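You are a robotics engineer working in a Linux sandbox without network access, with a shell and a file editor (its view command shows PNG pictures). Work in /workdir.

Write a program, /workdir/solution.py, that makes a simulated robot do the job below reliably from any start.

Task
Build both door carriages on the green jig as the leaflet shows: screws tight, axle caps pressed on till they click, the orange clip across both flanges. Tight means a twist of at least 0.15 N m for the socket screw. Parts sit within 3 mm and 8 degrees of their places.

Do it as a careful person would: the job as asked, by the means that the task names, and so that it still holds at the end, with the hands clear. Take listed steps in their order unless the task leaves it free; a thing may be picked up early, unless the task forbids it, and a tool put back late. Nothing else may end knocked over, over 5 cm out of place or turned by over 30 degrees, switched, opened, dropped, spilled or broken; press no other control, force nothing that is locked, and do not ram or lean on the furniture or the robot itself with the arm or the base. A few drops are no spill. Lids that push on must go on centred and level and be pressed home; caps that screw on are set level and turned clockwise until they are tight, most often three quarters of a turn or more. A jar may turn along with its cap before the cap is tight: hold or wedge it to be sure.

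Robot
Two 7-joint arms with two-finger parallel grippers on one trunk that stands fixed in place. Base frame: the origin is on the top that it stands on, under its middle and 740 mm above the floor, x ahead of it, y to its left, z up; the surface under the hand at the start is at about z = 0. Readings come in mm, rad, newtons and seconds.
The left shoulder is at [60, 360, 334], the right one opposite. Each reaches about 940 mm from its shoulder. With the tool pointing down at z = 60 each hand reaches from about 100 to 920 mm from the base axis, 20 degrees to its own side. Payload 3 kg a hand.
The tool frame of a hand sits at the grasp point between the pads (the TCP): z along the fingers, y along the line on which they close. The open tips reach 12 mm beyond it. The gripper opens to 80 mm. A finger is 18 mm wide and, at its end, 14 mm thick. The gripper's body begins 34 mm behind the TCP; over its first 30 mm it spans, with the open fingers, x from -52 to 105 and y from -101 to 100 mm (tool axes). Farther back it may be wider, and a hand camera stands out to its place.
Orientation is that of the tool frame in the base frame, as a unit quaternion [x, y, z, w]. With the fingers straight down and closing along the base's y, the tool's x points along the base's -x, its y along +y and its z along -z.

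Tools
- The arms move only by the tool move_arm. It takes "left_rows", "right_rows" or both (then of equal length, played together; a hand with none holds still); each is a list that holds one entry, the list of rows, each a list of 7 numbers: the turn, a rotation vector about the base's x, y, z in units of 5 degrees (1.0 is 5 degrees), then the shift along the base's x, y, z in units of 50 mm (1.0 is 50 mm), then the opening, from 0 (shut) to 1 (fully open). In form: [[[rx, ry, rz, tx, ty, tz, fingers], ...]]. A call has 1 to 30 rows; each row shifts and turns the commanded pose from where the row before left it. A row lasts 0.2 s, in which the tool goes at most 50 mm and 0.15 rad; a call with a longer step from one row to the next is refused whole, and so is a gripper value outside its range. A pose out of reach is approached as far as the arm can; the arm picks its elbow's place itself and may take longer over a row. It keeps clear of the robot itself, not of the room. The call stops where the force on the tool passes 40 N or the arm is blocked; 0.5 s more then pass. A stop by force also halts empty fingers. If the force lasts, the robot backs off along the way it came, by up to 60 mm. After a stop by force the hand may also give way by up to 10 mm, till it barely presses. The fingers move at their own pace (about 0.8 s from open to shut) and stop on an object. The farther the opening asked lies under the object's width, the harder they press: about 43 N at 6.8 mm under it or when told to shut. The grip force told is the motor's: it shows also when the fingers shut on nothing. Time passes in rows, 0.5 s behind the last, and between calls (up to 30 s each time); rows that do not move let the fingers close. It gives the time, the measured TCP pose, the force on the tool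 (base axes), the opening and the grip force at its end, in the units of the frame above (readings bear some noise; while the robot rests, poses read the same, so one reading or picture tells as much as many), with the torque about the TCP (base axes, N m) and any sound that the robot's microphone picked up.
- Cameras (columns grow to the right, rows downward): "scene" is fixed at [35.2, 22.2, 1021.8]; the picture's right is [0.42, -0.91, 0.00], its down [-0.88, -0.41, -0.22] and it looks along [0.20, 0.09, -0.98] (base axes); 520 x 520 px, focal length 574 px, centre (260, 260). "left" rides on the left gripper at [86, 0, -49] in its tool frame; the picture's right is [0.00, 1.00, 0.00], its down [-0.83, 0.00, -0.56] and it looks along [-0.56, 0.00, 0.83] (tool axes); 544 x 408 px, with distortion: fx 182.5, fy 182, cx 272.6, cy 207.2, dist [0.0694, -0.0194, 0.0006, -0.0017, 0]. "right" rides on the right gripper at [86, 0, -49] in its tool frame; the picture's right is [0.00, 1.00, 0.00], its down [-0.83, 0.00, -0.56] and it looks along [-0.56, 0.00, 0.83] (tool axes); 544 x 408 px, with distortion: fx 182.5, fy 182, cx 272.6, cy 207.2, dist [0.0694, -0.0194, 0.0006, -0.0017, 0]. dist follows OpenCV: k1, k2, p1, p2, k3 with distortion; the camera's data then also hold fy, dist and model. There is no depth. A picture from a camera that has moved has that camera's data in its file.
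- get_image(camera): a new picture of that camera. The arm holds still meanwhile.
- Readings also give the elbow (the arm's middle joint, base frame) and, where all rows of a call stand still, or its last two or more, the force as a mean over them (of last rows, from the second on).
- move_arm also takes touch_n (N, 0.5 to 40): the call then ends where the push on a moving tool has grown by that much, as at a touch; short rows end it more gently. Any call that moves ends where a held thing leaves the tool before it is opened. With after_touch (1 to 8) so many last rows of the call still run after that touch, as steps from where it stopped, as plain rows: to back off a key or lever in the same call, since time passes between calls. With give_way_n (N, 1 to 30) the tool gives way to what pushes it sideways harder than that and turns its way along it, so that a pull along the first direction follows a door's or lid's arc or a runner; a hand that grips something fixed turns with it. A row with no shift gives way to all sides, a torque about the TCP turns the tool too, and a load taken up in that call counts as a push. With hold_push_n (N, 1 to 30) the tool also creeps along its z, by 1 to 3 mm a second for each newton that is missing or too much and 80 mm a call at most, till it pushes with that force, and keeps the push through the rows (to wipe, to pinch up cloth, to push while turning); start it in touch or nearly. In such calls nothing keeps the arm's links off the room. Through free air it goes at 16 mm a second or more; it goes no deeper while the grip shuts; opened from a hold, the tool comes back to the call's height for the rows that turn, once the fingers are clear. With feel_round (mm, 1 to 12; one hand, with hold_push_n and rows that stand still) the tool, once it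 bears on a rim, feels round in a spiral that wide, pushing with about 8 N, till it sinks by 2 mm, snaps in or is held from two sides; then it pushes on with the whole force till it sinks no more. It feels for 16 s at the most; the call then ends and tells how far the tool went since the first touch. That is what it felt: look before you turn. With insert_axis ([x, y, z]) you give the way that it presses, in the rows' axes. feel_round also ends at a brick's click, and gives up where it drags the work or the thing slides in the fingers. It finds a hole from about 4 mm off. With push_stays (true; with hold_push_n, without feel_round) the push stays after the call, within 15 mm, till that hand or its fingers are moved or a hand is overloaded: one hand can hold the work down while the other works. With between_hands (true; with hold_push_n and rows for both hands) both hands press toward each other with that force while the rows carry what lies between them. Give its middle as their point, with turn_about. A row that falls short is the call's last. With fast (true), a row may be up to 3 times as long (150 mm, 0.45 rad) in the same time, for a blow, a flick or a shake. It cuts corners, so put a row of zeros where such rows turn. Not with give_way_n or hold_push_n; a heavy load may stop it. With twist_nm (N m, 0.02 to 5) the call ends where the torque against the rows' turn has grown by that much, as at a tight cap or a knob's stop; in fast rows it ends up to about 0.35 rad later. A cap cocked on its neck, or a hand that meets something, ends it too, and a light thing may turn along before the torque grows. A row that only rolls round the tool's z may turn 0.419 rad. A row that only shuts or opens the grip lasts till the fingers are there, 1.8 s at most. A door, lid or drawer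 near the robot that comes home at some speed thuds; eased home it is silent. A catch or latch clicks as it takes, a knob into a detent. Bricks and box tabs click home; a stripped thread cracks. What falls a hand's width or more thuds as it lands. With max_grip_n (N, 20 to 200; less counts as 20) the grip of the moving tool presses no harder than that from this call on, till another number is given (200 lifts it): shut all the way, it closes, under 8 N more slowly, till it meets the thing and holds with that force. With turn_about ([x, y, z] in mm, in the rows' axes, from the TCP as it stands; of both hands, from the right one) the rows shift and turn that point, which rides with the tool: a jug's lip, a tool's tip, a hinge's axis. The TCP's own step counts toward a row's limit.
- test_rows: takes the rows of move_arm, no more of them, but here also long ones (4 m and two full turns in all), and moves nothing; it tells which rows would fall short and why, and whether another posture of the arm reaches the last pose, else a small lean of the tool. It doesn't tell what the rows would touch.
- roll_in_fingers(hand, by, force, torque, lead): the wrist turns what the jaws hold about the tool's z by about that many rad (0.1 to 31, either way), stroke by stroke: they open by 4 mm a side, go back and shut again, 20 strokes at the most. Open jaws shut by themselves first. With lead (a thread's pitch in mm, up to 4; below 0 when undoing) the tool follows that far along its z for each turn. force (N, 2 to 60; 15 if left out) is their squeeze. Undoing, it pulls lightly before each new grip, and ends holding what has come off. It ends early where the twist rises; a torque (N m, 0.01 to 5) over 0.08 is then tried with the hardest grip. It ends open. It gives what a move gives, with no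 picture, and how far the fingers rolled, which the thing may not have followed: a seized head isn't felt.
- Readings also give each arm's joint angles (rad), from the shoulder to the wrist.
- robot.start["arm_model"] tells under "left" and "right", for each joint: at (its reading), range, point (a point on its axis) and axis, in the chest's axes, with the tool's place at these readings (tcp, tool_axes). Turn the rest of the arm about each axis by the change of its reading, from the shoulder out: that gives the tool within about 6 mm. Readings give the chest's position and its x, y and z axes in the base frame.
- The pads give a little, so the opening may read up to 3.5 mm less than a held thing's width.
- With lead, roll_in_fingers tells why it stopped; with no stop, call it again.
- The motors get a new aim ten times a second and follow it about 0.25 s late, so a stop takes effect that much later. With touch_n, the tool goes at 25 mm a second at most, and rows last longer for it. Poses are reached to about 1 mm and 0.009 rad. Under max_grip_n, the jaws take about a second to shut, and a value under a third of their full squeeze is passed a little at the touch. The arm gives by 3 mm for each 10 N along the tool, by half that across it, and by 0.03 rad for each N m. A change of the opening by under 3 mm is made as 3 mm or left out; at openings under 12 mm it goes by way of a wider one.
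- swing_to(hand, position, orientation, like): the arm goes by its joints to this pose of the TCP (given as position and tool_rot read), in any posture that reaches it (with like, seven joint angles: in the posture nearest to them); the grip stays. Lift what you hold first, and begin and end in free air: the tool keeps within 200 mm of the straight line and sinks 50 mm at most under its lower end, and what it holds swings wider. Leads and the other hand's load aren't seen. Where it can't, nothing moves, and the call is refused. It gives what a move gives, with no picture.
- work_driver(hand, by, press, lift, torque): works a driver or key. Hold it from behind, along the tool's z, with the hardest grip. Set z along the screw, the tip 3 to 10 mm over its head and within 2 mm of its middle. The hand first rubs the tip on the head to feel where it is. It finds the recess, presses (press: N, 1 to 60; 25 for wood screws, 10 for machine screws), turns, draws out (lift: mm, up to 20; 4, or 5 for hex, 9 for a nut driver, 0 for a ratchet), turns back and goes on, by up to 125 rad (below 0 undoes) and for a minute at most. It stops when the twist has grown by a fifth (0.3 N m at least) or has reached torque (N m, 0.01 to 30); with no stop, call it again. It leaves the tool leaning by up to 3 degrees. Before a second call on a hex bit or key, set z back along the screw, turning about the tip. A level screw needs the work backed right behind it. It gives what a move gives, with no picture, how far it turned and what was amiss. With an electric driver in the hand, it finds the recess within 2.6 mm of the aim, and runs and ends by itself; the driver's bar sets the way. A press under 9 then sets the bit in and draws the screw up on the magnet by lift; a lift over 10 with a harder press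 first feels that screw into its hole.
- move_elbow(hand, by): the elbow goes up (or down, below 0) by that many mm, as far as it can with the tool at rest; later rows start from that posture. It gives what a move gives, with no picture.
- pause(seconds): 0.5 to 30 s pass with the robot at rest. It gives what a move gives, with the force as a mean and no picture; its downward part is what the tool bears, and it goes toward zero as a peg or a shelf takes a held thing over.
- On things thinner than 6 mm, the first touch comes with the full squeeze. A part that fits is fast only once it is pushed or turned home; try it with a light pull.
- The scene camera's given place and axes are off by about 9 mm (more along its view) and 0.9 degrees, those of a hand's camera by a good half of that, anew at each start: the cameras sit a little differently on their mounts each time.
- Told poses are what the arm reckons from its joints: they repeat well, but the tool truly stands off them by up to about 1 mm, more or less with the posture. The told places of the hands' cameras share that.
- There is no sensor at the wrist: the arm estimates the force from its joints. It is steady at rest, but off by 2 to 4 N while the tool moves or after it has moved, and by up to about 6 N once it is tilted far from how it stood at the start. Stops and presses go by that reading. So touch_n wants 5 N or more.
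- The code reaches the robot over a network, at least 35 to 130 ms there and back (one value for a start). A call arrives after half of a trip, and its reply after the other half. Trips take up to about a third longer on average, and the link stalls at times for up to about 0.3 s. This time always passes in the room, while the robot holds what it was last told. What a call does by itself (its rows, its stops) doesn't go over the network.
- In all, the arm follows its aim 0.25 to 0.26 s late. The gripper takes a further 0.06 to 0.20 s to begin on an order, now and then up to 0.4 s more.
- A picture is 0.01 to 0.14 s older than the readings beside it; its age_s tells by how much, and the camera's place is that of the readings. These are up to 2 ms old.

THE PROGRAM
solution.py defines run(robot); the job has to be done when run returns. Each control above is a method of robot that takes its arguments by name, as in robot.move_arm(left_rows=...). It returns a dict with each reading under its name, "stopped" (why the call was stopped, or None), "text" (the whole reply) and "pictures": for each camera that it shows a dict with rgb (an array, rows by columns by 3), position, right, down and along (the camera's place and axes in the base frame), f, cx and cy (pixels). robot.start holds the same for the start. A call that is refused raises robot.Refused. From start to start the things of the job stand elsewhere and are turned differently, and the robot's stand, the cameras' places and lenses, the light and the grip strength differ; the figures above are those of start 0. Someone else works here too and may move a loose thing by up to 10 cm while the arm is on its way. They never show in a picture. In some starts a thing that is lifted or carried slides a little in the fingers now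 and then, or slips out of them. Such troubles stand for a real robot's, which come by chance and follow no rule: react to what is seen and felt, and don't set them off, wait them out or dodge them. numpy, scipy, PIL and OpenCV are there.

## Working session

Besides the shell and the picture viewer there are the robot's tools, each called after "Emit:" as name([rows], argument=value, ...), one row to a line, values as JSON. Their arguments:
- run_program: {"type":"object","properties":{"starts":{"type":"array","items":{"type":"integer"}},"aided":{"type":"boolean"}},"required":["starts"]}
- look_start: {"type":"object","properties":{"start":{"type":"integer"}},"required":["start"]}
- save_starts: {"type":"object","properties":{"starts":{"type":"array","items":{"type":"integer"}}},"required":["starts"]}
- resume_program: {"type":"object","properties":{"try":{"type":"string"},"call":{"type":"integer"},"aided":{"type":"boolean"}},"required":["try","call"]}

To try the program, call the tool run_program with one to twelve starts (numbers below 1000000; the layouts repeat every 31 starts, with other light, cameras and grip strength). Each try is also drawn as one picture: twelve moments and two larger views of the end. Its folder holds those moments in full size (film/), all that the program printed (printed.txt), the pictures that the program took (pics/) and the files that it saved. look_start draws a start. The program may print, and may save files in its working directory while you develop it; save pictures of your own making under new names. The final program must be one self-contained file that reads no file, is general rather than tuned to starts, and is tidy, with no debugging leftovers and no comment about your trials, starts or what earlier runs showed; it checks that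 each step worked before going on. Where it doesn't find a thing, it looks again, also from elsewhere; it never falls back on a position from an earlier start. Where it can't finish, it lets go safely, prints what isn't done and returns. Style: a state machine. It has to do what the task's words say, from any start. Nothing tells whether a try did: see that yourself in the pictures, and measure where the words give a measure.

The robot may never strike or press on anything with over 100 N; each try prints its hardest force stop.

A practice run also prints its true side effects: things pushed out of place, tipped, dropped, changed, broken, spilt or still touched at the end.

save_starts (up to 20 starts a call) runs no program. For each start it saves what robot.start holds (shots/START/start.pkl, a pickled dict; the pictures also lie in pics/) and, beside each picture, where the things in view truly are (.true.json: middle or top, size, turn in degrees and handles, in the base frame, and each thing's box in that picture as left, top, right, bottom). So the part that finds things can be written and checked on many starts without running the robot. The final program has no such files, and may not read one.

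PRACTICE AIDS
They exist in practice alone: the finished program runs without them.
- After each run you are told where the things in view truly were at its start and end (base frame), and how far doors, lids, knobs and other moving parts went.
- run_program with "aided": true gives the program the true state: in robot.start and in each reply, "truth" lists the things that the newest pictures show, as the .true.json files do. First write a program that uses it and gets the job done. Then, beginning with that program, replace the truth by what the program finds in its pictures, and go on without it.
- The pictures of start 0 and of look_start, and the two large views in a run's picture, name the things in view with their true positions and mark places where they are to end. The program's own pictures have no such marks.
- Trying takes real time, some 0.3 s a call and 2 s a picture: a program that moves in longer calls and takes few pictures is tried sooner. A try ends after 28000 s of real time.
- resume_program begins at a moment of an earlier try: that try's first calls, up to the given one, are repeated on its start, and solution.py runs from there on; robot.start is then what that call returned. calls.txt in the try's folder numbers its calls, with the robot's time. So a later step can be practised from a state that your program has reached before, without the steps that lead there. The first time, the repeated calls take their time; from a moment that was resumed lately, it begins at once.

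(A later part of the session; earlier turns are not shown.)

```bash
cd /workdir; cat src/10_head.py src/55_room.py src/70_plan.py
```

```text
"""Builds two sliding-door carriages on the green jig with a two-armed robot.

A state machine surveys the table with the hand cameras and then works through the leaflet: brackets,
blocks, screws, wheels, caps, clip.  Each part is looked at, picked, measured in the fingers, fitted by
touch and checked.  Lengths are in mm, forces in N, and poses are 4 x 4 matrices in the base frame.
"""
import itertools
from collections import Counter
from contextlib import contextmanager, suppress
from dataclasses import dataclass, replace
from enum import Enum, auto
from functools import cached_property

import cv2
import numpy as np
from scipy.ndimage import binary_fill_holes, maximum_filter1d
from scipy.optimize import least_squares
from scipy.spatial.transform import Rotation

cv2.setNumThreads(1)

UP = np.array([0.0, 0.0, 1.0])
LEVEL = np.eye(4)


class Trouble(Exception):
    """A step did not go as planned; the state machine looks again and retries."""


# ---------------------------------------------------------------------------------------------- frames

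def frame(x=0.0, y=0.0, z=0.0, yaw=0.0, pitch=0.0, roll=0.0):
    """Pose from a position and angles in degrees about z, then the new y, then the new x."""
    a, b, c = np.radians([yaw, pitch, roll])
    ca, sa, cb, sb, cc, sc = np.cos(a), np.sin(a), np.cos(b), np.sin(b), np.cos(c), np.sin(c)
    return np.array([[ca * cb, ca * sb * sc - sa * cc, ca * sb * cc + sa * sc, x],
                     [sa * cb, sa * sb * sc + ca * cc, sa * sb * cc - ca * sc, y],
                     [-sb, cb * sc, cb * cc, z],
                     [0.0, 0.0, 0.0, 1.0]])


def tool_frame(x, y, z, yaw=0.0, tilt=0.0):
    """Tool pose with the fingers down; the camera looks toward yaw, and a positive tilt raises it."""
    return frame(x, y, z, yaw, 180.0 + tilt)


def rigid(position, rotation):
    pose = np.eye(4)
    pose[:3, :3], pose[:3, 3] = rotation, position
    return pose


def inverse(pose):
    return rigid(-pose[:3, :3].T @ pose[:3, 3], pose[:3, :3].T)


def carry(pose, points):
    """Points given in the frame (or the stack of frames) pose, in the frame that pose is given in."""
    return np.asarray(points, float) @ np.swapaxes(pose[..., :3, :3], -1, -2) + (
        pose[:3, 3] if pose.ndim == 2 else pose[:, None, :3, 3])


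def shifted(pose, by):
    moved = pose.copy()
    moved[..., :3, 3] += by
    return moved


def turn_between(start, goal):
    """Rotation vector, in base axes, that takes the one orientation to the other."""
    return Rotation.from_matrix(goal[..., :3, :3] @ np.swapaxes(start[..., :3, :3], -1, -2)).as_rotvec()


def gap(a, b):
    """Distance in mm and angle in degrees between two poses."""
    return norm(a[:3, 3] - b[:3, 3]), np.degrees(norm(turn_between(a, b)))


def between(start, goal, step, turn):
    """Poses on the straight way to goal, at most step mm and turn rad apart."""
    shift, spin = goal[:3, 3] - start[:3, 3], turn_between(start, goal)
    count = max(1, int(np.ceil(max(norm(shift) / step, norm(spin) / turn))))
    return [rigid(start[:3, 3] + shift * s, Rotation.from_rotvec(spin * s).as_matrix() @ start[:3, :3])
            for s in np.arange(1, count + 1) / count]


def heading(pose):
    return np.degrees(np.arctan2(pose[1, 0], pose[0, 0]))


def norm(vectors):
    return np.linalg.norm(vectors, axis=-1)


def unit(vectors):
    return vectors / np.maximum(norm(vectors), 1e-9)[..., None]


# ------------------------------------------------------------------------------------------------ room

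FAR = 30.0                      # clearances are worked out up to this distance
UNSEEN = Kind('unseen things', [Box((-100, -900, 0), (900, 900, 108))])
UNSEEN_LEAFLET = Kind('unseen leaflet', [Box((0, -700, -300), (400, 700, 310))])


class Room:
    """What is known of the things around the robot, and how much room they leave to an arm."""

    def __init__(self):
        self.arms, self.working = [], None
        self.body = [Thing(POST, frame()), Thing(MAST, frame(-12, 0, 103, pitch=-10.5))]
        self.fixtures = [Thing(UNSEEN, frame()), Thing(UNSEEN_LEAFLET, frame(470) @ LEAN)]
        self.jig = None
        self.loose = []                         # parts that lie about
        self.fitted = []                        # parts that are in their places on the jig
        self.traces = []                        # spots near which a part went missing
        self.mirages = []                       # what was taken for a part and turned out to be none

    @property
    def things(self):
        return self.fixtures + self.loose + self.fitted + ([self.jig] if self.jig else [])

    @property
    def obstacles(self):
        return self.things + self.body + [arm.foot for arm in self.arms]

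    def learn_fixtures(self, views):
        """Finds the jig, the leaflet and the key in its holder; tells whether they were all there."""
        jig, key = find_fixture(JIG, views), find_fixture(KEY, views)
        leaflet = find_leaflet(views)
        if jig is None or leaflet is None:
            return False
        for camera in {view.camera for view in views}:
            own = [view for view in views if view.camera is camera]
            camera.shift = camera.shift + (jig.pose - fit_edges(jig, own, ON_TOP, rough=(3,))[0])[:3, 3] * [1, 1, 0]
        for view in views:
            view.remount()
        if jig.pose[0, 1] < 0:
            jig.pose = jig.pose @ frame(yaw=180)            # the side for the flanges is marked toward the robot
        self.jig, upright = jig, leaflet.pose @ inverse(LEAN)
        self.fixtures = [leaflet, Thing(STAND, upright), Thing(WALL, frame(upright[0, 3])), Thing(TABS, jig.pose)]
        if key is None:
            return False
        near = sorted(views, key=lambda view: norm(view.eye - key.middle))[:6]
        fits = [fit_edges(Thing(HOLDER, key.pose @ frame(yaw=yaw)), near, ON_TOP / 2, [key], fine=(5, 3, 2, 1.5))
                for yaw in (0, 180)]
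        self.fixtures += [key, Thing(HOLDER, max(fits, key=lambda fit: fit[1])[0])]
        return True

    def ground(self, view, pixel):
        """Height of the top that a thing seen at this pixel lies on."""
        for thing in self.things:
            if thing.kind in (JIG, BRACKET, BLOCK, CLIP, WHEEL, HOLDER) and thing not in self.fitted:
                base = thing.kind.solids[-1 if thing.kind is WHEEL else 0]
                top = carry(thing.pose, base.corners)[:, 2].max()
                spot = view.land(pixel, top + 5)[0] - 5 * UP
                if base.distance(carry(inverse(thing.pose), spot)) < 1.5:
                    return top
        return 0.0

    def usable(self, view, parts):
        """Mask of the pixels that show neither the robot nor the fixtures nor these parts."""
        hidden = cover(view, self.fixtures + self.body + parts + [arm.foot for arm in self.arms], 2)
        for ball in view.others:
            points = ball[:3] + ball[3] * ROUND
            if view.depth(points).min() > 10:
                view.paint(hidden, points)
        return view.open & (1 - hidden)

    def observe(self, view):
        """Brings the list of loose parts up to date with a picture; gives the parts that it shows."""
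        strays = [thing for thing in self.loose if thing.astray is not None]
        usable, shown = self.usable(view, self.fitted + strays), []
        for kind in PARTS:
            known = [thing for thing in self.loose if thing.kind is kind and thing not in strays]
            solid = [thing for thing in self.things if thing.kind is not kind]
            ground = self.ground if kind is SCREW else self.table_or_jig
            sightings = [seen for seen in spot_things(view, kind, usable, ground, solid)
                         if seen.sound and not (kind is SCREW and beyond_table(view, seen.thing))]
            for seen in sorted(sightings, key=lambda seen: -seen.score):
                same = min(known, key=lambda thing: norm(thing.middle - seen.thing.middle), default=None)
                apart = np.inf if same is None else norm(same.middle - seen.thing.middle)
                if apart > max(0.7 * kind.radius, 24 * (kind is SCREW)) + 3:
                    self.suspect(seen.thing)
                    shown.append(seen.thing)
                    continue
                if seen.thing.doubt < 1.2 * same.doubt or apart > 2 + 2 * seen.thing.doubt:
                    alike = [seen.thing.pose @ frame(yaw=yaw) for yaw in range(0, 360, kind.period or 360)]
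                    same.pose, same.doubt = min(alike, key=lambda pose: gap(pose, same.pose)[1]), seen.thing.doubt
                known.remove(same)
                shown.append(same)
            for thing in known:
                if self.is_gone(thing, view, usable):
                    self.loose.remove(thing)
                    self.traces.append(thing.middle)
            if kind is BRACKET:
                steel = cover(view, [thing for thing in shown if thing.kind is kind])
                usable &= 1 - steel * (view.colour('black') < 0.2)
        return shown

    def suspect(self, thing):
        """Notes something that may be a part, for a closer look."""
        known = any(other.kind is thing.kind and norm(other.middle - thing.middle) < 20 for other in self.mirages)
        if not known and thing.middle[0] > -20:
            thing.checked = False
            self.loose.append(thing)

    def find_clue(self, view, kind):
        """Notes the largest patch of a kind's colour that no known thing accounts for."""
        _, colour, usable = self.sight(view, kind)
        count = len(self.loose)
        patches = blobs(cv2.morphologyEx(np.uint8(colour > 0.5) & usable, cv2.MORPH_OPEN, np.ones((3, 3))))
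        for pixels in sorted(patches, key=len, reverse=True):
            spot = blob_spot(view, kind, pixels, self.table_or_jig, 0.22)
            if spot is not None and len(self.loose) == count:
                thing = Thing(kind, shifted(kind.rest, spot - carry(kind.rest, kind.middle)), np.inf)
                if not beyond_table(view, thing):
                    self.suspect(thing)

    def sight(self, view, kind):
        """The view, its fit to the colour of a kind, and the pixels in which a lost part of that kind would show."""
        colour, parts = view.colour(kind.colour), self.loose + self.fitted
        alike = [part for part in parts if part.kind is kind or (kind, part.kind) == (BRACKET, WHEEL)]
        usable = self.usable(view, alike)
        if kind is WHEEL:                       # it is a little yellower than the steel, where there is no glare
            usable &= view.smooth.min(2) < 235
            steel = cover(view, [part for part in parts if part.kind is BRACKET]) & usable & (colour > 0.5)
            if steel.sum() > 200:
                warmth = view.hues.sum(0)
                colour = colour * ramp(warmth - np.median(warmth[steel > 0]), 0.03, 0.075)
        solid = binary_fill_holes(cv2.morphologyEx(np.uint8(colour > 0.5), cv2.MORPH_OPEN, np.ones((3, 3))))
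        return view, np.maximum(colour, solid & (colour <= 0.5)), usable

    def refit(self, thing, view, play, rough=(), axes=np.eye(3)):
        """The thing's pose in a close view, and how well the view bears out its edges and its colour."""
        held = [Thing(arm.load.kind, view.tool @ arm.load.pose) for arm in self.arms if arm.load]
        blockers = [other for other in self.things + held if gap(other.pose, thing.pose)[0] > 0.01]
        pose, support = fit_edges(thing, [view], play, blockers, axes, rough)
        thing = Thing(thing.kind, pose)
        return Sighting(thing, *rate(view, thing, view.open), support, filling(view, thing, blockers))

    def is_taken(self, thing):
        """Whether something else is known to fill the place where this thing seems to be."""
        return any((other.distance(thing.skin) + other.kind.margin < -2).mean() > 0.35 for other in self.things)

    def table_or_jig(self, view, pixel):
        top = self.jig.kind.solids[0]
        on_jig = top.distance(carry(inverse(self.jig.pose), view.land(pixel, top.high[2] + 6)[0] - 6 * UP)) < 0.1
        return top.high[2] if on_jig else 0.0

    def is_gone(self, thing, view, usable):
        """Whether the view looks well at the thing's place and does not show it there."""
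        if norm(thing.middle - view.eye) > 330 or not view.shows(thing.middle[None])[0]:
            return False
        others = [other for other in self.loose if other is not thing and other.hides(thing.middle[None], view.eye)[0]]
        outline, shown = rate(view, thing, usable)
        return not others and shown > 0.7 and outline < (0.4 if norm(thing.middle - view.eye) < 200 else 0.1)

    def harm(self, points, kind):
        """A cost for carrying a part over each point: it is hard to get back from among things or off the work."""
        below = points * [1, 1, 0]
        things = np.min([thing.distance(below + 4 * UP) for thing in self.things], 0)
        work = np.min([thing.distance(below + 24 * UP) for thing in self.fitted], 0, initial=FAR)
        return 3 * (things < kind.radius + 8) + 8 * (work < 10)

    @staticmethod
    def hand_balls(opening, load):
        """Fingers, carried part and gripper in the tool frame, swollen by the room that each of them needs."""
        finger = FINGER + [0, opening / 2, 0]
        small = [finger, finger * [1, -1, 1]] + ([] if load is None else [load.skin[::len(load.kind.skin) // 70 + 1]])
        small = np.vstack(small)
        return np.c_[small, np.full(len(small), 1.0)], PALM + [0, 0, 0, 3]

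    def clearance(self, arm, joints, opening, load=None, skip=(), slack=0.0):
        """For each posture, the room left around the arm in mm; below 0 it is too close to something.

        An arm that is not the one at work is judged as if the other arm had been parked for it.
        The margin that it keeps from its own links and from the arms' feet is less by the slack.
        """
        poses, limbs = arm.chain.limbs(joints)
        small, palm = self.hand_balls(opening, load)
        hand = np.vstack([small, palm])
        centres = np.concatenate([carry(poses, hand[:, :3]), limbs[:, :, :3]], 1)
        radii = np.r_[hand[:, 3], limbs[0, :, 3] + 5]
        big = slice(len(small), None)
        room = np.full(centres.shape[:2], FAR)
        room[:, big] = np.minimum(centres[:, big, 2] - radii[big], FAR)
        room[:, :len(small)][centres[:, :len(small), 2] < -0.5] = -FAR
        for thing in self.obstacles:
            if thing in skip:
                continue
            reach = thing.kind.radius + thing.kind.margin + radii + FAR
            near = ((centres - thing.middle) ** 2).sum(-1) < reach ** 2
            if thing is arm.foot:
                near[:, len(hand):len(hand) + 16] = False
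            if near.any():
                left = thing.distance(centres[near]) - np.broadcast_to(radii, near.shape)[near]
                if thing.kind is FOOT:
                    left += slack - 8 * (thing is not arm.foot)
< truncated lines 300-596 >
...er, local, held, width, max(width + spare + more, 13),
                          cost + 2.5 * (spare < 10) + 4 * abs(swivel)) for local, held, width, more, cost in ways]
            for size in {(grip.width, grip.opening) for grip in grips if grip.opening <= 80}:
                found += self.sift([grip for grip in grips if (grip.width, grip.opening) == size], skip, swivel)
        if thing.astray is not None:
            for grip in found:
                grip.cost += landing(grip.load)[0]
        elif len(manner.skews) > 1:
            for other in self.neighbours(thing, 0.4 * thing.kind.radius, skip):
                least = min(other.distance(thing.skin).min(), 1) - 0.5
                found = [grip for grip in found if other.distance(carry(grip.pose, grip.load.skin)).min() > least]
        return sorted(found, key=lambda grip: grip.cost)

    def sift(self, grips, skip=(), swivel=0.0):
        """Those of some grips, all of one arm and one size, that have room."""
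        arm, thing, opening, manner = grips[0].arm, grips[0].thing, grips[0].opening, grips[0].manner
        slack = manner.slack
        poses = thing.ground @ np.array([grip.local for grip in grips])
        low, room = self.free(arm, poses, opening, None, skip, None, swivel, slack)
        good = np.flatnonzero((room >= manner.least) & (self.failures(backed_off(poses, manner.rise)) < 2))
        if not len(good):
            return []
        hovers = backed_off(poses[good], manner.rise)
        high, above = self.free(arm, hovers, opening, None, skip, low[good], swivel, slack)
        on_the_way = self.room.clearance(arm, 0.7 * low[good] + 0.3 * high, opening, None, skip, slack)
        others = [self.room.clearance(arm, low[good], width, None, [thing, *skip], slack)
                  for width in np.linspace(grips[0].width, opening, 2 + int(opening - grips[0].width) // 30)]
        costs = self.effort(arm, high, hovers) + 0.6 * np.maximum(7 - np.min(others, 0), 0)
        for index, posture, cost in zip(good, high, costs):
            grips[index].posture, grips[index].cost = posture, grips[index].cost + cost
        return [grips[index] for index in good[np.min([above - 2, on_the_way, *others], 0) >= manner.least]]

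    def ways_to_shove(self, thing):
        """For each shove that leaves a part more in the open the tool pose over the ground, a cost, and the shift."""
        others, ground, skin = self.neighbours(thing, 150), thing.ground, thing.skin
        faces = [heading(other.pose) + turn for other in self.neighbours(thing, 15) if other.kind.period
                 for turn in range(0, 360, 90)]
        fingers = np.vstack([FINGER, FINGER * [1, -1, 1]])
        for angle in [*range(0, 360, 15), *faces]:
            way = frame(yaw=angle)[:3, 0]
            rooms = [min((other.distance(skin + way * step).min() for other in others), default=FAR)
                     for step in np.linspace(0, SHOVE, 7)]
            if min(rooms) < min(rooms[0] - 1, 3) or rooms[-1] < min(rooms[0] + 8, FAR):
                continue
            gain = min(rooms[-1], 50) / 4 - max(BACK - (thing.middle + SHOVE * way)[0], 0) / 5
            slants = [0] + [slant for face in faces if 2 < abs(slant := (face - angle + 180) % 360 - 180) < 25]
            for slant, yaw, tilt, lift in itertools.product(slants, range(0, 360, 90), CRAMPED.tilts, CRAMPED.lifts):
                pose = tool_frame(0, 0, ground[2, 3] + lowest(tilt) + lift, angle + slant + yaw, tilt)
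                tips, front = carry(pose, fingers), frame(yaw=angle + slant)[:3, 0]
                tips, edge = (tips[tips[:, 2] < top] for top in (skin[:, 2].max() + 3, ground[2, 3] + lift + 5))
                start = (thing.middle - edge.mean(0)) * [1, 1, 0]
                start += ((skin @ front).min() - ((tips + start) @ front).max() - 3) * front
                wedging = max(pose[:3, 2] @ way, 0)             # tips that point ahead may ride up on the part
                cost = 22 + (abs(tilt) + abs(slant)) / 5 + 1.5 * lift + 30 * wedging - gain
                for aside in (0, 4, -4, 7.5, -7.5):
                    local = inverse(ground) @ shifted(pose, start + aside * np.cross(UP, front))
                    yield local, cost + abs(aside), (SHOVE + 3) * way

    def shoves(self, thing):
        """The ways to push a part into the open with the shut fingers that touch nothing else."""
        ways, found = list(self.ways_to_shove(thing)), []
        for arm in self.room.arms if ways else []:
            grips = [Grip(arm, thing, CRAMPED, local, LEVEL, 0, 0, cost, shove) for local, cost, shove in ways]
            for grip in sorted(self.sift(grips), key=lambda grip: grip.cost)[:150]:
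                poses = np.array([shifted(grip.pose, grip.shove * share) for share in (0.25, 0.5, 0.75, 1)])
                poses = np.array([*poses, backed_off(poses[-1], 20)])
                room = self.free(arm, poses, 0, None, [thing], [grip.posture] * len(poses), slack=CRAMPED.slack)[1]
                if room.min() >= CRAMPED.least:
                    found.append(grip)
        return found

    def last_resort(self, thing):
        """The best cramped grip or shove that the robot can reach, or None."""
        grips, fallback = self.grips(thing, CRAMPED) + self.grips(thing, SWEEPING) + self.shoves(thing), None
        for grip in sorted(grips, key=lambda grip: grip.cost)[:150]:
            reach = grip.arm.reach(grip.hover, grip.pose)
            if reach == 2 or fallback and grip.cost > fallback.cost + 4:
                return grip if reach == 2 else fallback
            fallback = fallback or (grip if reach else None)
        return fallback

    def seating(self, arm, load, width, place, least=0.0):
        """The best pose for the tool with the part on its seat: cost, turn of the part, and posture above it."""
        turns = np.arange(0, 360, load.kind.period or 15)
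        if not load.kind.period:
            turns = turns - heading(inverse(load.pose) @ frame(yaw=90)) + 90
        poses = np.array([place.seat @ frame(yaw=turn) @ inverse(load.pose) for turn in turns])
        low, room = self.free(arm, shifted(poses, (place.drop + 3.5 * (load.kind is SCREW)) * UP), loosened(width))
        hovers = shifted(poses, place.hover * UP)
        high, above = self.free(arm, hovers, width, load, seeds=low)
        across = np.abs(poses[:, :3, 1] @ place.seat[:3, 1])
        askew = {WHEEL: 1 - across, CAP: 1 - across, SCREW: across}.get(load.kind, 0)
        costs = 0.4 * self.effort(arm, high, hovers) + 3 * askew
        costs += 0.2 * np.maximum(10 - above, 0) - 3 * np.minimum(room, 0)
        costs[np.minimum(room, above) < least] = np.inf
        best = np.argmin(costs)
        return costs[best], turns[best], high[best]

    def direct(self, thing, place):
        """The best grip in which the part can go straight to its place, or None."""
        if thing.astray is not None:
            return None
        best, seatings = None, {}
        for grip in self.grips(thing, FITTING_SCREW if thing.kind is SCREW else FITTING):
            if best and grip.cost > best.cost:
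                break
            load = grip.load
            key = grip.arm, np.round(load.pose[:3, 0 if load.kind.period else 2:], 1).tobytes()
            if key not in seatings:
                seatings[key] = self.seating(grip.arm, load, grip.width, place)[0]
            grip.cost += seatings[key]
            if grip.cost < (best.cost if best else np.inf):
                best = grip
        return best

    def fetch(self, parts, place):
        """The best grip on one of the parts, and whether that part can go straight to the place in it."""
        best = cheapest(self.direct(part, place) for part in parts)
        if best and best.cost < STAGE_COST:
            return best, True
        plain = cheapest(grip for part in parts for grip in self.grips(part, PLAIN))
        if best and (not plain or best.cost < plain.cost + STAGE_COST):
            return best, True
        for way_out in self.clear_way, self.last_resort, self.thin_out:
            plain = plain or cheapest(map(way_out, parts))
        return plain, False

    def will_be_stranded(self, thing, places):
        """Whether the parts that go on before it would leave no room to take this one."""
        room, now = self.room, (self.room.fitted, self.room.loose)
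        before = places[:max(k for k, place in enumerate(places) if place.kind is thing.kind)]
        room.fitted = [Thing(place.kind, place.pose) for place in before]
        used = {place.kind for place in before}
        room.loose = [other for other in room.loose if other is thing or other.kind not in used]
        stranded = not self.grips(thing, FITTING) and not self.grips(thing, PLAIN)
        room.fitted, room.loose = now
        return stranded

    def wrench(self, screw):
        """Arm, tool pose and posture above it, for turning the screw with the finger tips."""
        options = []
        for arm, flip in itertools.product(self.room.arms, (90, -90)):
            pose = tool_frame(*screw[:2, 3], screw[2, 3] + 30.5, heading(screw) + flip)
            poses = np.array([pose @ frame(z=-up, yaw=turn) for up in (35, 0) for turn in (0, -STROKE / 2, STROKE / 2)])
            postures, fine = arm.chain.solve(poses)
            postures, fine = arm.chain.solve(poses, postures[[0] * len(poses)])
            if fine.all():
                tight = np.maximum(6 - self.room.clearance(arm, postures[:3], 19), 0).max()
                options.append((self.effort(arm, postures[:1], poses[:1])[0] + tight, arm, pose, postures[0]))
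        if not options:
            raise Trouble('the screw is out of reach')
        return min(options, key=lambda option: option[0])[1:]

    def thumb(self, top):
        """Arm, tool pose and posture above it, for pressing on a level top with the tips of the shut fingers."""
        poses = np.array([tool_frame(*top[:2, 3], top[2, 3] + TIP, heading(top) + yaw) for yaw in range(0, 360, 45)])
        options = []
        for arm in self.room.arms:
            postures, room = self.free(arm, shifted(poses, 35 * UP), 13)
            room = np.minimum(room, self.free(arm, shifted(poses, 2 * UP), 0, seeds=postures)[1])
            costs = self.effort(arm, postures, poses)
            options += [(costs[index], arm, poses[index], postures[index]) for index in np.flatnonzero(room >= 0)]
        if not options:
            raise Trouble('the cap is out of reach')
        return min(options, key=lambda option: option[0])[1:]

    def clear_way(self, thing):
        """A grip on a loose part without which the fingers could get at the thing, or None."""
        return next((grip for other in self.neighbours(thing, 45) if other in self.room.loose
                     and self.grips(thing, PLAIN, [other]) for grip in self.grips(other, PLAIN)), None)

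    def thin_out(self, thing):
        """A grip on the nearest of the loose parts around the thing that can be taken, or None."""
        others = sorted(self.neighbours(thing, 55), key=lambda other: other.distance(thing.skin).min())
        return next((grip for other in others if other in self.room.loose for grip in self.grips(other, PLAIN)), None)

    def open_spots(self, arm, kind):
        """Some spots of bare table, the handiest first."""
        here, jig = arm.pose[:3, 3], self.room.jig.middle
        spots = np.array([(x, y, 6) for x in range(130, 540, 20) for y in jig[1] + np.arange(-340, 341, 20)])
        spots = spots[np.abs(spots[:, 1]) < 430]
        room = np.min([thing.distance(spots) for thing in self.room.obstacles], 0) - kind.radius
        costs = norm(spots - here) / 200 + norm(spots - jig) / 150 + np.maximum(55 - room, 0) / 10
        costs += np.maximum(2 * BACK - spots[:, 0], 0) / 60
        costs[room < 12] = np.inf
        while np.isfinite(costs.min()):
            spot = spots[np.argmin(costs)]
            costs[norm(spots - spot) < 50] = np.inf
            yield spot

    def lay_down(self, grip, place):
        """Tool pose, posture above it, and the part as it will lie, for laying it where it is well taken again."""
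        arm, kind, load, fallback = grip.arm, grip.thing.kind, grip.arm.load, None
        _, turns, lie = (0, 0, kind.rest) if grip.thing.astray is None else landing(load)
        lie = shifted(lie, -carry(lie, kind.middle) * [1, 1, 0])
        lie = shifted(lie, max(0.5 - carry(lie @ inverse(load.pose), FINGER)[:, 2].min(), 0) * UP)
        for spot in itertools.islice(self.open_spots(arm, kind), 14):
            poses = np.array([frame(*spot[:2], 0, yaw) @ lie @ inverse(load.pose) for yaw in range(0, 360, 30)])
            low, below = self.free(arm, shifted(poses, 3 * UP), loosened(grip.width) + 6, load)
            high, above = self.free(arm, backed_off(poses, 25), grip.width, load, seeds=low)
            efforts = self.effort(arm, high, poses) + 0.4 * np.maximum(8 - below, 0)
            for index in [index for index in np.argsort(efforts) if min(below[index], above[index]) >= 0.5][:4]:
                lying = settled(Thing(kind, poses[index] @ load.pose), right=not turns)
                fallback = fallback or (poses[index], high[index], lying)
                again = self.grips(lying, PLAIN)[:1] if turns else filter(None, [self.direct(lying, place)])
                if any(grip.cost < max(9, turns * TURN_COST) for grip in again):
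                    return poses[index], high[index], lying
        if fallback is None:
            raise Trouble(f'no free spot for the {kind.name}')
        return fallback

    def vantage(self, point, distance, unlike):
        """Arm, tool pose and posture for a clear look at a point, from other sides than the views unlike; or None."""
        turns = np.array([tool_frame(0, 0, 0, yaw, tilt) for yaw in range(0, 360, 30) for tilt in (15, 0, 32, -15, 50)])
        sights = turns[:, :3, :3] @ unit(np.array([-0.45, 0, 0.89]))
        solid = self.room.fixtures + self.room.body + [arm.foot for arm in self.room.arms]
        best = np.inf, None
        for farther, arm in itertools.product((0, 50, 110, 180), self.room.arms):
            if best[0] < farther / 8:
                break
            eyes = point - (distance + farther) * sights
            poses = shifted(turns, eyes - turns[:, :3, :3] @ EYE)
            postures, room = self.free(arm, poses, arm.opening, arm.load)
            costs = self.effort(arm, postures, poses) + 0.3 * np.maximum(15 - room, 0) + 4 * sights[:, 2] + 4
            for index in np.flatnonzero((room > 3) & (poses[:, 2, 3] > 42)):
                hidden = any(thing.hides(point[None] + 5 * UP, eyes[index])[0] for thing in solid)
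                alike = sum(max(0.7 - norm(unit(view.eye - point) + sights[index]), 0) for view in unlike)
                cost = costs[index] + farther / 8 + 12 * hidden + 30 * alike
                if cost < best[0]:
                    best = cost, (arm, poses[index], postures[index])
        return best[1]
```

```bash
cd /workdir; sed -n 185,250p src/55_room.py; sed -n 1,235p src/70_plan.py
```

```text
        hand = np.vstack([small, palm])
        centres = np.concatenate([carry(poses, hand[:, :3]), limbs[:, :, :3]], 1)
        radii = np.r_[hand[:, 3], limbs[0, :, 3] + 5]
        big = slice(len(small), None)
        room = np.full(centres.shape[:2], FAR)
        room[:, big] = np.minimum(centres[:, big, 2] - radii[big], FAR)
        room[:, :len(small)][centres[:, :len(small), 2] < -0.5] = -FAR
        for thing in self.obstacles:
            if thing in skip:
                continue
            reach = thing.kind.radius + thing.kind.margin + radii + FAR
            near = ((centres - thing.middle) ** 2).sum(-1) < reach ** 2
            if thing is arm.foot:
                near[:, len(hand):len(hand) + 16] = False
            if near.any():
                left = thing.distance(centres[near]) - np.broadcast_to(radii, near.shape)[near]
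                if thing.kind is FOOT:
                    left += slack - 8 * (thing is not arm.foot)
                room[near] = np.minimum(room[near], left)
        least = room.min(1)
        palms = slice(len(small), len(hand))
        apart = norm(centres[:, palms, None] - limbs[:, None, :9, :3]) - radii[palms, None] - limbs[0, :9, 3]
        least = np.minimum(least, apart.min((1, 2)) - 16 + slack)
        for other in self.arms:
            if other is not arm:
                balls = other.balls(other.parking if other is self.working else other.joints)
                balls = balls[norm(balls[:, None, :3] - centres[:, -30::2].reshape(-1, 3)).min(1) < 330]
                if len(balls):
                    apart = norm(centres[:, big, None] - balls[:, :3]) - radii[big, None] - balls[:, 3]
                    least = np.minimum(least, apart.min((1, 2)) - 15)
        return least


def beyond_table(view, thing):
    """Whether what looks like a thing on the table has the grey floor around it."""
    around = thing.middle + (thing.kind.radius + 10) * ROUND[ROUND[:, 2] == 0]
    floor = view.sample(np.maximum(view.colour('grey'), view.colour('black')), around)[view.shows(around)]
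    return thing.middle[2] < 10 and floor.sum() > 0.55 * len(floor)


def find_fixture(kind, views):
    """The one thing of its kind that stands on the table, fitted to all views."""
    sightings = [seen for view in views for seen in spot_things(view, kind, view.open, lambda *_: 0.0)]
    best = sorted(sightings, key=lambda seen: -seen.score * seen.shown)[:3]
    fits = [fit_edges(seen.thing, views, ON_TOP, rough=(6, 3)) for seen in best if seen.outline > 0.6]
    return Thing(kind, max(fits, key=lambda fit: fit[1])[0]) if fits else None


def find_leaflet(views):
    """The leaflet, from where its paper ends at the bottom and at the sides."""
    across, up = np.linspace(-190, 190, 16), np.linspace(30, 130, 4)
    inside = carry(LEAN, [(0, y, 14) for y in across] + [(0, 196 * side, z) for z in up for side in BOTH])
    outside = np.vstack([[(-14, y, 0) for y in across], carry(LEAN, [(0, 224 * side, z) for z in up for side in BOTH])])
    places = np.array([(x, y, 0) for x in range(440, 660, 8) for y in range(-340, 400, 12)], float)
    votes = np.zeros(len(places))
    for view in views:
        if view.eye[0] > 250 and view.pose[0, 2] > 0.1:
            image = (2 * view.colour('paper') - 1) * view.open
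            for points, sign in ((inside, 1), (outside, -1)):
                samples = view.sample(image, (places[:, None] + points).reshape(-1, 3))
                votes += sign * samples.reshape(len(places), -1).sum(1)
    if votes.max() < 40:
        return None
    start = Thing(LEAFLET, frame(*places[votes.argmax()]) @ LEAN)
    near = [view for view in views if norm(view.eye - start.pose[:3, 3]) < 480]
    return Thing(LEAFLET, fit_edges(start, near, ON_TOP * 2, rough=(14, 8, 4), fine=())[0])

# -------------------------------------------------------------------------------------------- planning

@dataclass(eq=False)
class Place:
    """Where one part belongs: at its anchors, which are points on the places that carry it."""
    name: str
    kind: Kind
    anchors: list
    entry: float = 0.0                          # how far above its seat the part first meets what carries it
    drop: float = 0.0                           # how far above its seat it is let go
    push: float = 7.0                           # the force with which it is lowered
    part: Thing = None
    turned: float = 0.0                         # degrees by which its screw has been turned
    done: bool = False

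    @property
    def seat(self):
        poses = [carrier.pose for carrier, _ in self.anchors]
        points = np.array([carry(pose, point) for pose, (_, point) in zip(poses, self.anchors)])
        along = points[-1] - points[0] if len(points) > 1 else poses[0][:3, 0]
        return frame(*points.mean(0), np.degrees(np.arctan2(along[1], along[0])))

    @property
    def pose(self):
        return self.part.pose if self.part else self.seat

    @property
    def hover(self):
        """How far above its seat the part is clear of everything on the jig."""
        return 58 - self.seat[2, 3]


def lay_out(jig):
    """All places, in the leaflet's order."""
    base = Place('jig', JIG, [], part=jig)
    sides = {'left': -1, 'right': 1}
    brackets = [Place(f'{side} bracket', BRACKET, [(base, (75 * sign, 1, 18))], 10) for side, sign in sides.items()]
    blocks = [Place(f'block on the {on.name}', BLOCK, [(on, (0, 7, 4))], 6) for on in brackets]
    screws = [Place(f'screw in the {on.name}', SCREW, [(on, (0, -6.5, 4))], 14, 2.2) for on in brackets]
    axles = [(f'{side} axle of the {on.name}', on, 37 * sign) for on in brackets for side, sign in sides.items()]
    wheels = [Place(f'wheel on the {name}', WHEEL, [(on, (x, 15.5, 6))], 19.5, 3.5) for name, on, x in axles]
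    caps = [Place(f'cap on the {name}', CAP, [(on, (x, 15.5, 19))], 7) for name, on, x in axles]
    clip = Place('clip', CLIP, [(brackets[0], (43, -31.5, 15)), (brackets[1], (-43, -31.5, 15))], 11, push=13)
    return brackets + blocks + screws + wheels + caps + [clip]


@dataclass
class Site:
    """A spot for the fingers on a part that lies in its usual way, in the frame of the top under it."""
    pose: np.ndarray                            # the fingers close along its y
    width: float
    cost: float = 0.0
    fits: bool = True                           # whether the part can go to its place in this grip


SITES = {
    BRACKET: [Site(frame(x, -31.5, 12.5 + 2 * (x != 0)), 4, abs(x) / 8, abs(x) < 30) for x in (0, -26, 26, -46, 46)],
    BLOCK: [Site(frame(0, y, 8, 90), 22, abs(y) / 3) for y in (0, -14, 14)]
    + [Site(frame(z=8), 51, 2, False), Site(frame(0, -6, 7, roll=90), 14, 2, False)],
    SCREW: [Site(frame(21.6, 0, 6.2), 13), Site(frame(13, 0, 6.2, 90), 27, 3, False)],
    WHEEL: [Site(frame(0, 0, 6.5, yaw), 34) for yaw in range(0, 180, 15)] + [Site(frame(z=6, roll=90), 12, 2, False)],
    CAP: [Site(frame(0, 0, 6.5, yaw), 16) for yaw in range(0, 180, 15)] + [Site(frame(z=6, roll=90), 12, 2, False)],
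    CLIP: [Site(frame(x, 0, 8), 14, abs(x) / 6, abs(x) < 20) for x in (0, -15, 15, -34, 34)]
    + [Site(frame(x, 0, 9, roll=90), 18, 2, False) for x in (0, -34, 34)],
}
LANDINGS = {        # ways to let a stray part go: its axis, that axis's angle from upright, leeway, turns still needed
    BRACKET: [(2, 0, 30, 0), (2, 90, 20, 1)],
    BLOCK: [(2, 0, 25, 0), (0, 0, 20, 1), (0, 180, 20, 1)],
    SCREW: [(2, 79, 35, 0)],
    WHEEL: [(2, 0, 45, 0), (2, 180, 45, 0)],
    CAP: [(2, 0, 33, 0), (2, 90, 22, 1)],
    CLIP: [(2, 0, 15, 0), (0, 0, 3, 1), (0, 180, 3, 1)],
}


@dataclass
class Manner:
    """A family of grips that is tried at each site."""
    tilts: tuple
    skews: tuple = (0,)                         # degrees by which the closing fingers may turn the part
    lifts: tuple = (0, 2.5)                     # how far above the site the fingers may stay
    shorts: tuple = (0,)                        # how far short of the site they may stay
    spares: tuple = (15, 7)                     # how much wider than the part they open
    swivels: tuple = (0.0,)                     # how far the elbow is swung aside
    asides: tuple = (0,)                        # how far one closing finger may sweep the part toward the other
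    rise: float = 55.0                          # how far back from the grip the way in begins
    slack: float = 0.0                          # how much nearer than usual the hand may come to its own arm
    least: float = 0.0                          # the room that has to be left beyond the usual margins


FITTING = Manner((0, 11, -11), lifts=(0,))
FITTING_SCREW = Manner((45, 41, 49), lifts=(0,))
PLAIN = Manner((0, 11, -11, 22, -22, 34, 45, 53, -45), skews=(0, 22, -22))
CRAMPED = Manner((0, -20, 20, 34, 45, 50, 53, 56), (0, 9, -9, 18, -18, 36, -36), (0, 4.5), (0, 2.5, 5), (8,),
                 (0, 0.5, -0.5), rise=35, slack=13, least=-1.2)
SWEEPING = replace(CRAMPED, tilts=(0, 34, 45, 53, 56), skews=(0, 18, -18), lifts=(0,), shorts=(0,),
                   asides=(9, -9, 18, -18, 27, -27))
PINCH = np.array([4.0, 8.0])                    # how far the TCP stays behind a site along the fingers, and above it
SHOVE = 55.0                                    # how far a part is pushed to get it into the open
BACK = 110.0                                    # behind this x a part is hard to reach and near the table's edge
STAGE_COST = 12.0                               # cost of laying a part down and taking it again
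TURN_COST = 30.0                                # cost of each further turn that a stray part needs
STROKE = 72.0                                   # degrees that the fingers can turn a screw between flange and block


def loosened(width):
    """The opening at which the fingers just let go of a part."""
    return max(width + 6.5, 13.0)


def droop(tilt):
    """How far the finger tips of a tilted tool reach below its TCP."""
    return TIP * np.cos(np.radians(tilt)) + 9 * abs(np.sin(np.radians(tilt)))


def lowest(tilt):
    """How low over a top the TCP of a tilted tool can be."""
    return max(1.2 + droop(tilt), 15.2 + 1.25 * (tilt - 53))


def backed_off(poses, by):
    """Tool poses drawn back, half along the fingers and half upward."""
    return shifted(poses, by * unit(UP - poses[..., :3, 2]))


@dataclass
class Grip:
    """One way for one arm to take a part, or else to shove it."""
    arm: Arm
    thing: Thing
    manner: Manner
    local: np.ndarray                           # the tool in the frame of the top under the part
    held: np.ndarray                            # the part in the tool frame, once the fingers have closed
    width: float
    opening: float
    cost: float
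    shove: np.ndarray = None                    # the shift by which the shut fingers push the part
    posture: np.ndarray = None                  # at the hover

    @property
    def pose(self):
        return self.thing.ground @ self.local

    @property
    def hover(self):
        return backed_off(self.pose, self.manner.rise)

    @property
    def load(self):
        return Thing(self.thing.kind, self.held)


def cheapest(grips):
    return min(filter(None, grips), key=lambda grip: grip.cost, default=None)


def ways_to_hold(thing, manner):
    """For each grip in that manner the tool pose, the part's pose in it, its width, the room to add, and a cost."""
    kind, fitting = thing.kind, manner in (FITTING, FITTING_SCREW)
    flips, ideal = ((0,), 45) if manner is FITTING_SCREW else ((0, 180), 0)
    lifts = PLAIN.lifts if thing.pose[2, 3] > 8 else manner.lifts
    for site in SITES[kind]:
        spot = thing.lie @ inverse(kind.rest) @ site.pose
        point, across = spot[:3, 3], spot[:3, 1]
        yaw, slope = np.degrees([np.arctan2(-across[0], across[1]), np.arcsin(across[2].clip(-1, 1))])
        if abs(slope) > 27 or fitting and not site.fits:
            continue
        turnable = kind.period or abs(thing.lie[2, 2]) < 0.8
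        most = (19 if kind is SCREW and not site.fits else 90) if turnable else 1
        for skew in [skew for skew in manner.skews if abs(skew) < most]:
            turned = frame(*point, yaw + skew) @ inverse(frame(*point, yaw, roll=slope)) @ thing.lie
            for flip, tilt, lift, short in itertools.product(flips, manner.tilts, lifts, manner.shorts):
                back = PINCH[0] * np.sin(np.radians(tilt)) + np.copysign(short, tilt)
                height = max(point[2] + PINCH[1], lowest(tilt)) + lift
                if short > 3 and abs(tilt) > 25 and kind is not WHEEL or height - droop(tilt) > point[2] + 1.5:
                    continue
                local = frame(*point[:2], height, yaw + flip + skew) @ tool_frame(back, 0, 0, 0, tilt)
                cost = site.cost + abs(tilt - ideal) / 5 + (abs(skew) + abs(slope)) / 3 + 1.5 * (lift + short)
                for aside in manner.asides:
                    yield (local @ frame(y=aside), inverse(local) @ turned, site.width, abs(skew) / 2 + 2 * abs(aside),
                           cost + abs(aside) / 2.5)


TILTS = np.array([tool_frame(0, 0, 0, 0, tilt) for tilt in range(-60, 57, 2)])


def landing(load):
    """How best to lay a stray part down: a cost, the turns still needed then, and its pose over the table."""
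    poses = TILTS @ load.pose
    low = carry(poses, load.kind.skin)[..., 2].min(1)
    hand = np.minimum(carry(TILTS, FINGER)[..., 2].min(1), (carry(TILTS, PALM[:, :3])[..., 2] - PALM[:, 3] - 3).min(1))
    fall = np.maximum(low - hand + 0.7, 0)
    options = [(3 * TURN_COST + 20 * np.abs(TILTS[:, 2, 0]), 3)]
    for axis, angle, leeway, turns in LANDINGS[load.kind]:
        off = np.abs(np.degrees(np.arccos(poses[:, 2, axis].clip(-1, 1))) - angle) / leeway
        options.append((np.where(off < 1, turns * TURN_COST + 18 * off ** 2, np.inf), turns))
    costs, turns = min(((costs + fall + np.maximum(fall - 5, 0) ** 2, turns) for costs, turns in options),
                       key=lambda option: option[0].min())
    best = np.argmin(costs)
    return costs[best], turns, shifted(poses[best], (fall - low)[best] * UP)


class Planner:
    """Chooses grips, poses over the jig, free spots and viewpoints that the arms can reach without touching."""

    def __init__(self, room):
        self.room = room
        self.spoilt = []                        # tool poses from which a try came to nothing

    @contextmanager
    def trying(self, pose):
        """If what is done from this tool pose ends in trouble, others are preferred from then on."""
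        try:
            yield
        except Trouble as trouble:
            if not isinstance(trouble, Dropped):
                self.spoilt.append(pose)
            raise

    def failures(self, poses):
        """How many tries from near each tool pose have come to nothing."""
        return sum((norm(poses[:, :3, 3] - pose[:3, 3]) < 25) & (norm(turn_between(poses, pose)) < 0.3)
                   for pose in self.spoilt)

    def effort(self, arm, postures, poses):
        """A cost for going to each posture: for the way, for a long reach, and for having failed there."""
        start = arm.joints if arm is self.room.working else arm.parking
        cost = 0.5 * norm((postures - start) * [1, 1, 1, 1, 1, 1, 0.5]) + 1.5 * (arm is not self.room.working)
        cost += np.maximum(norm((poses[:, :3, 3] - arm.chain.shoulder)[:, :2]) - 650, 0) / 60
        return cost + 12 * self.failures(poses)

    def free(self, arm, poses, opening, load=None, skip=(), seeds=None, swivel=0.0, slack=0.0):
        """Postures for the tool poses, and the room around each; far below 0 where one is out of reach."""
        postures, fine = arm.chain.solve(poses, seeds, swivel)
```

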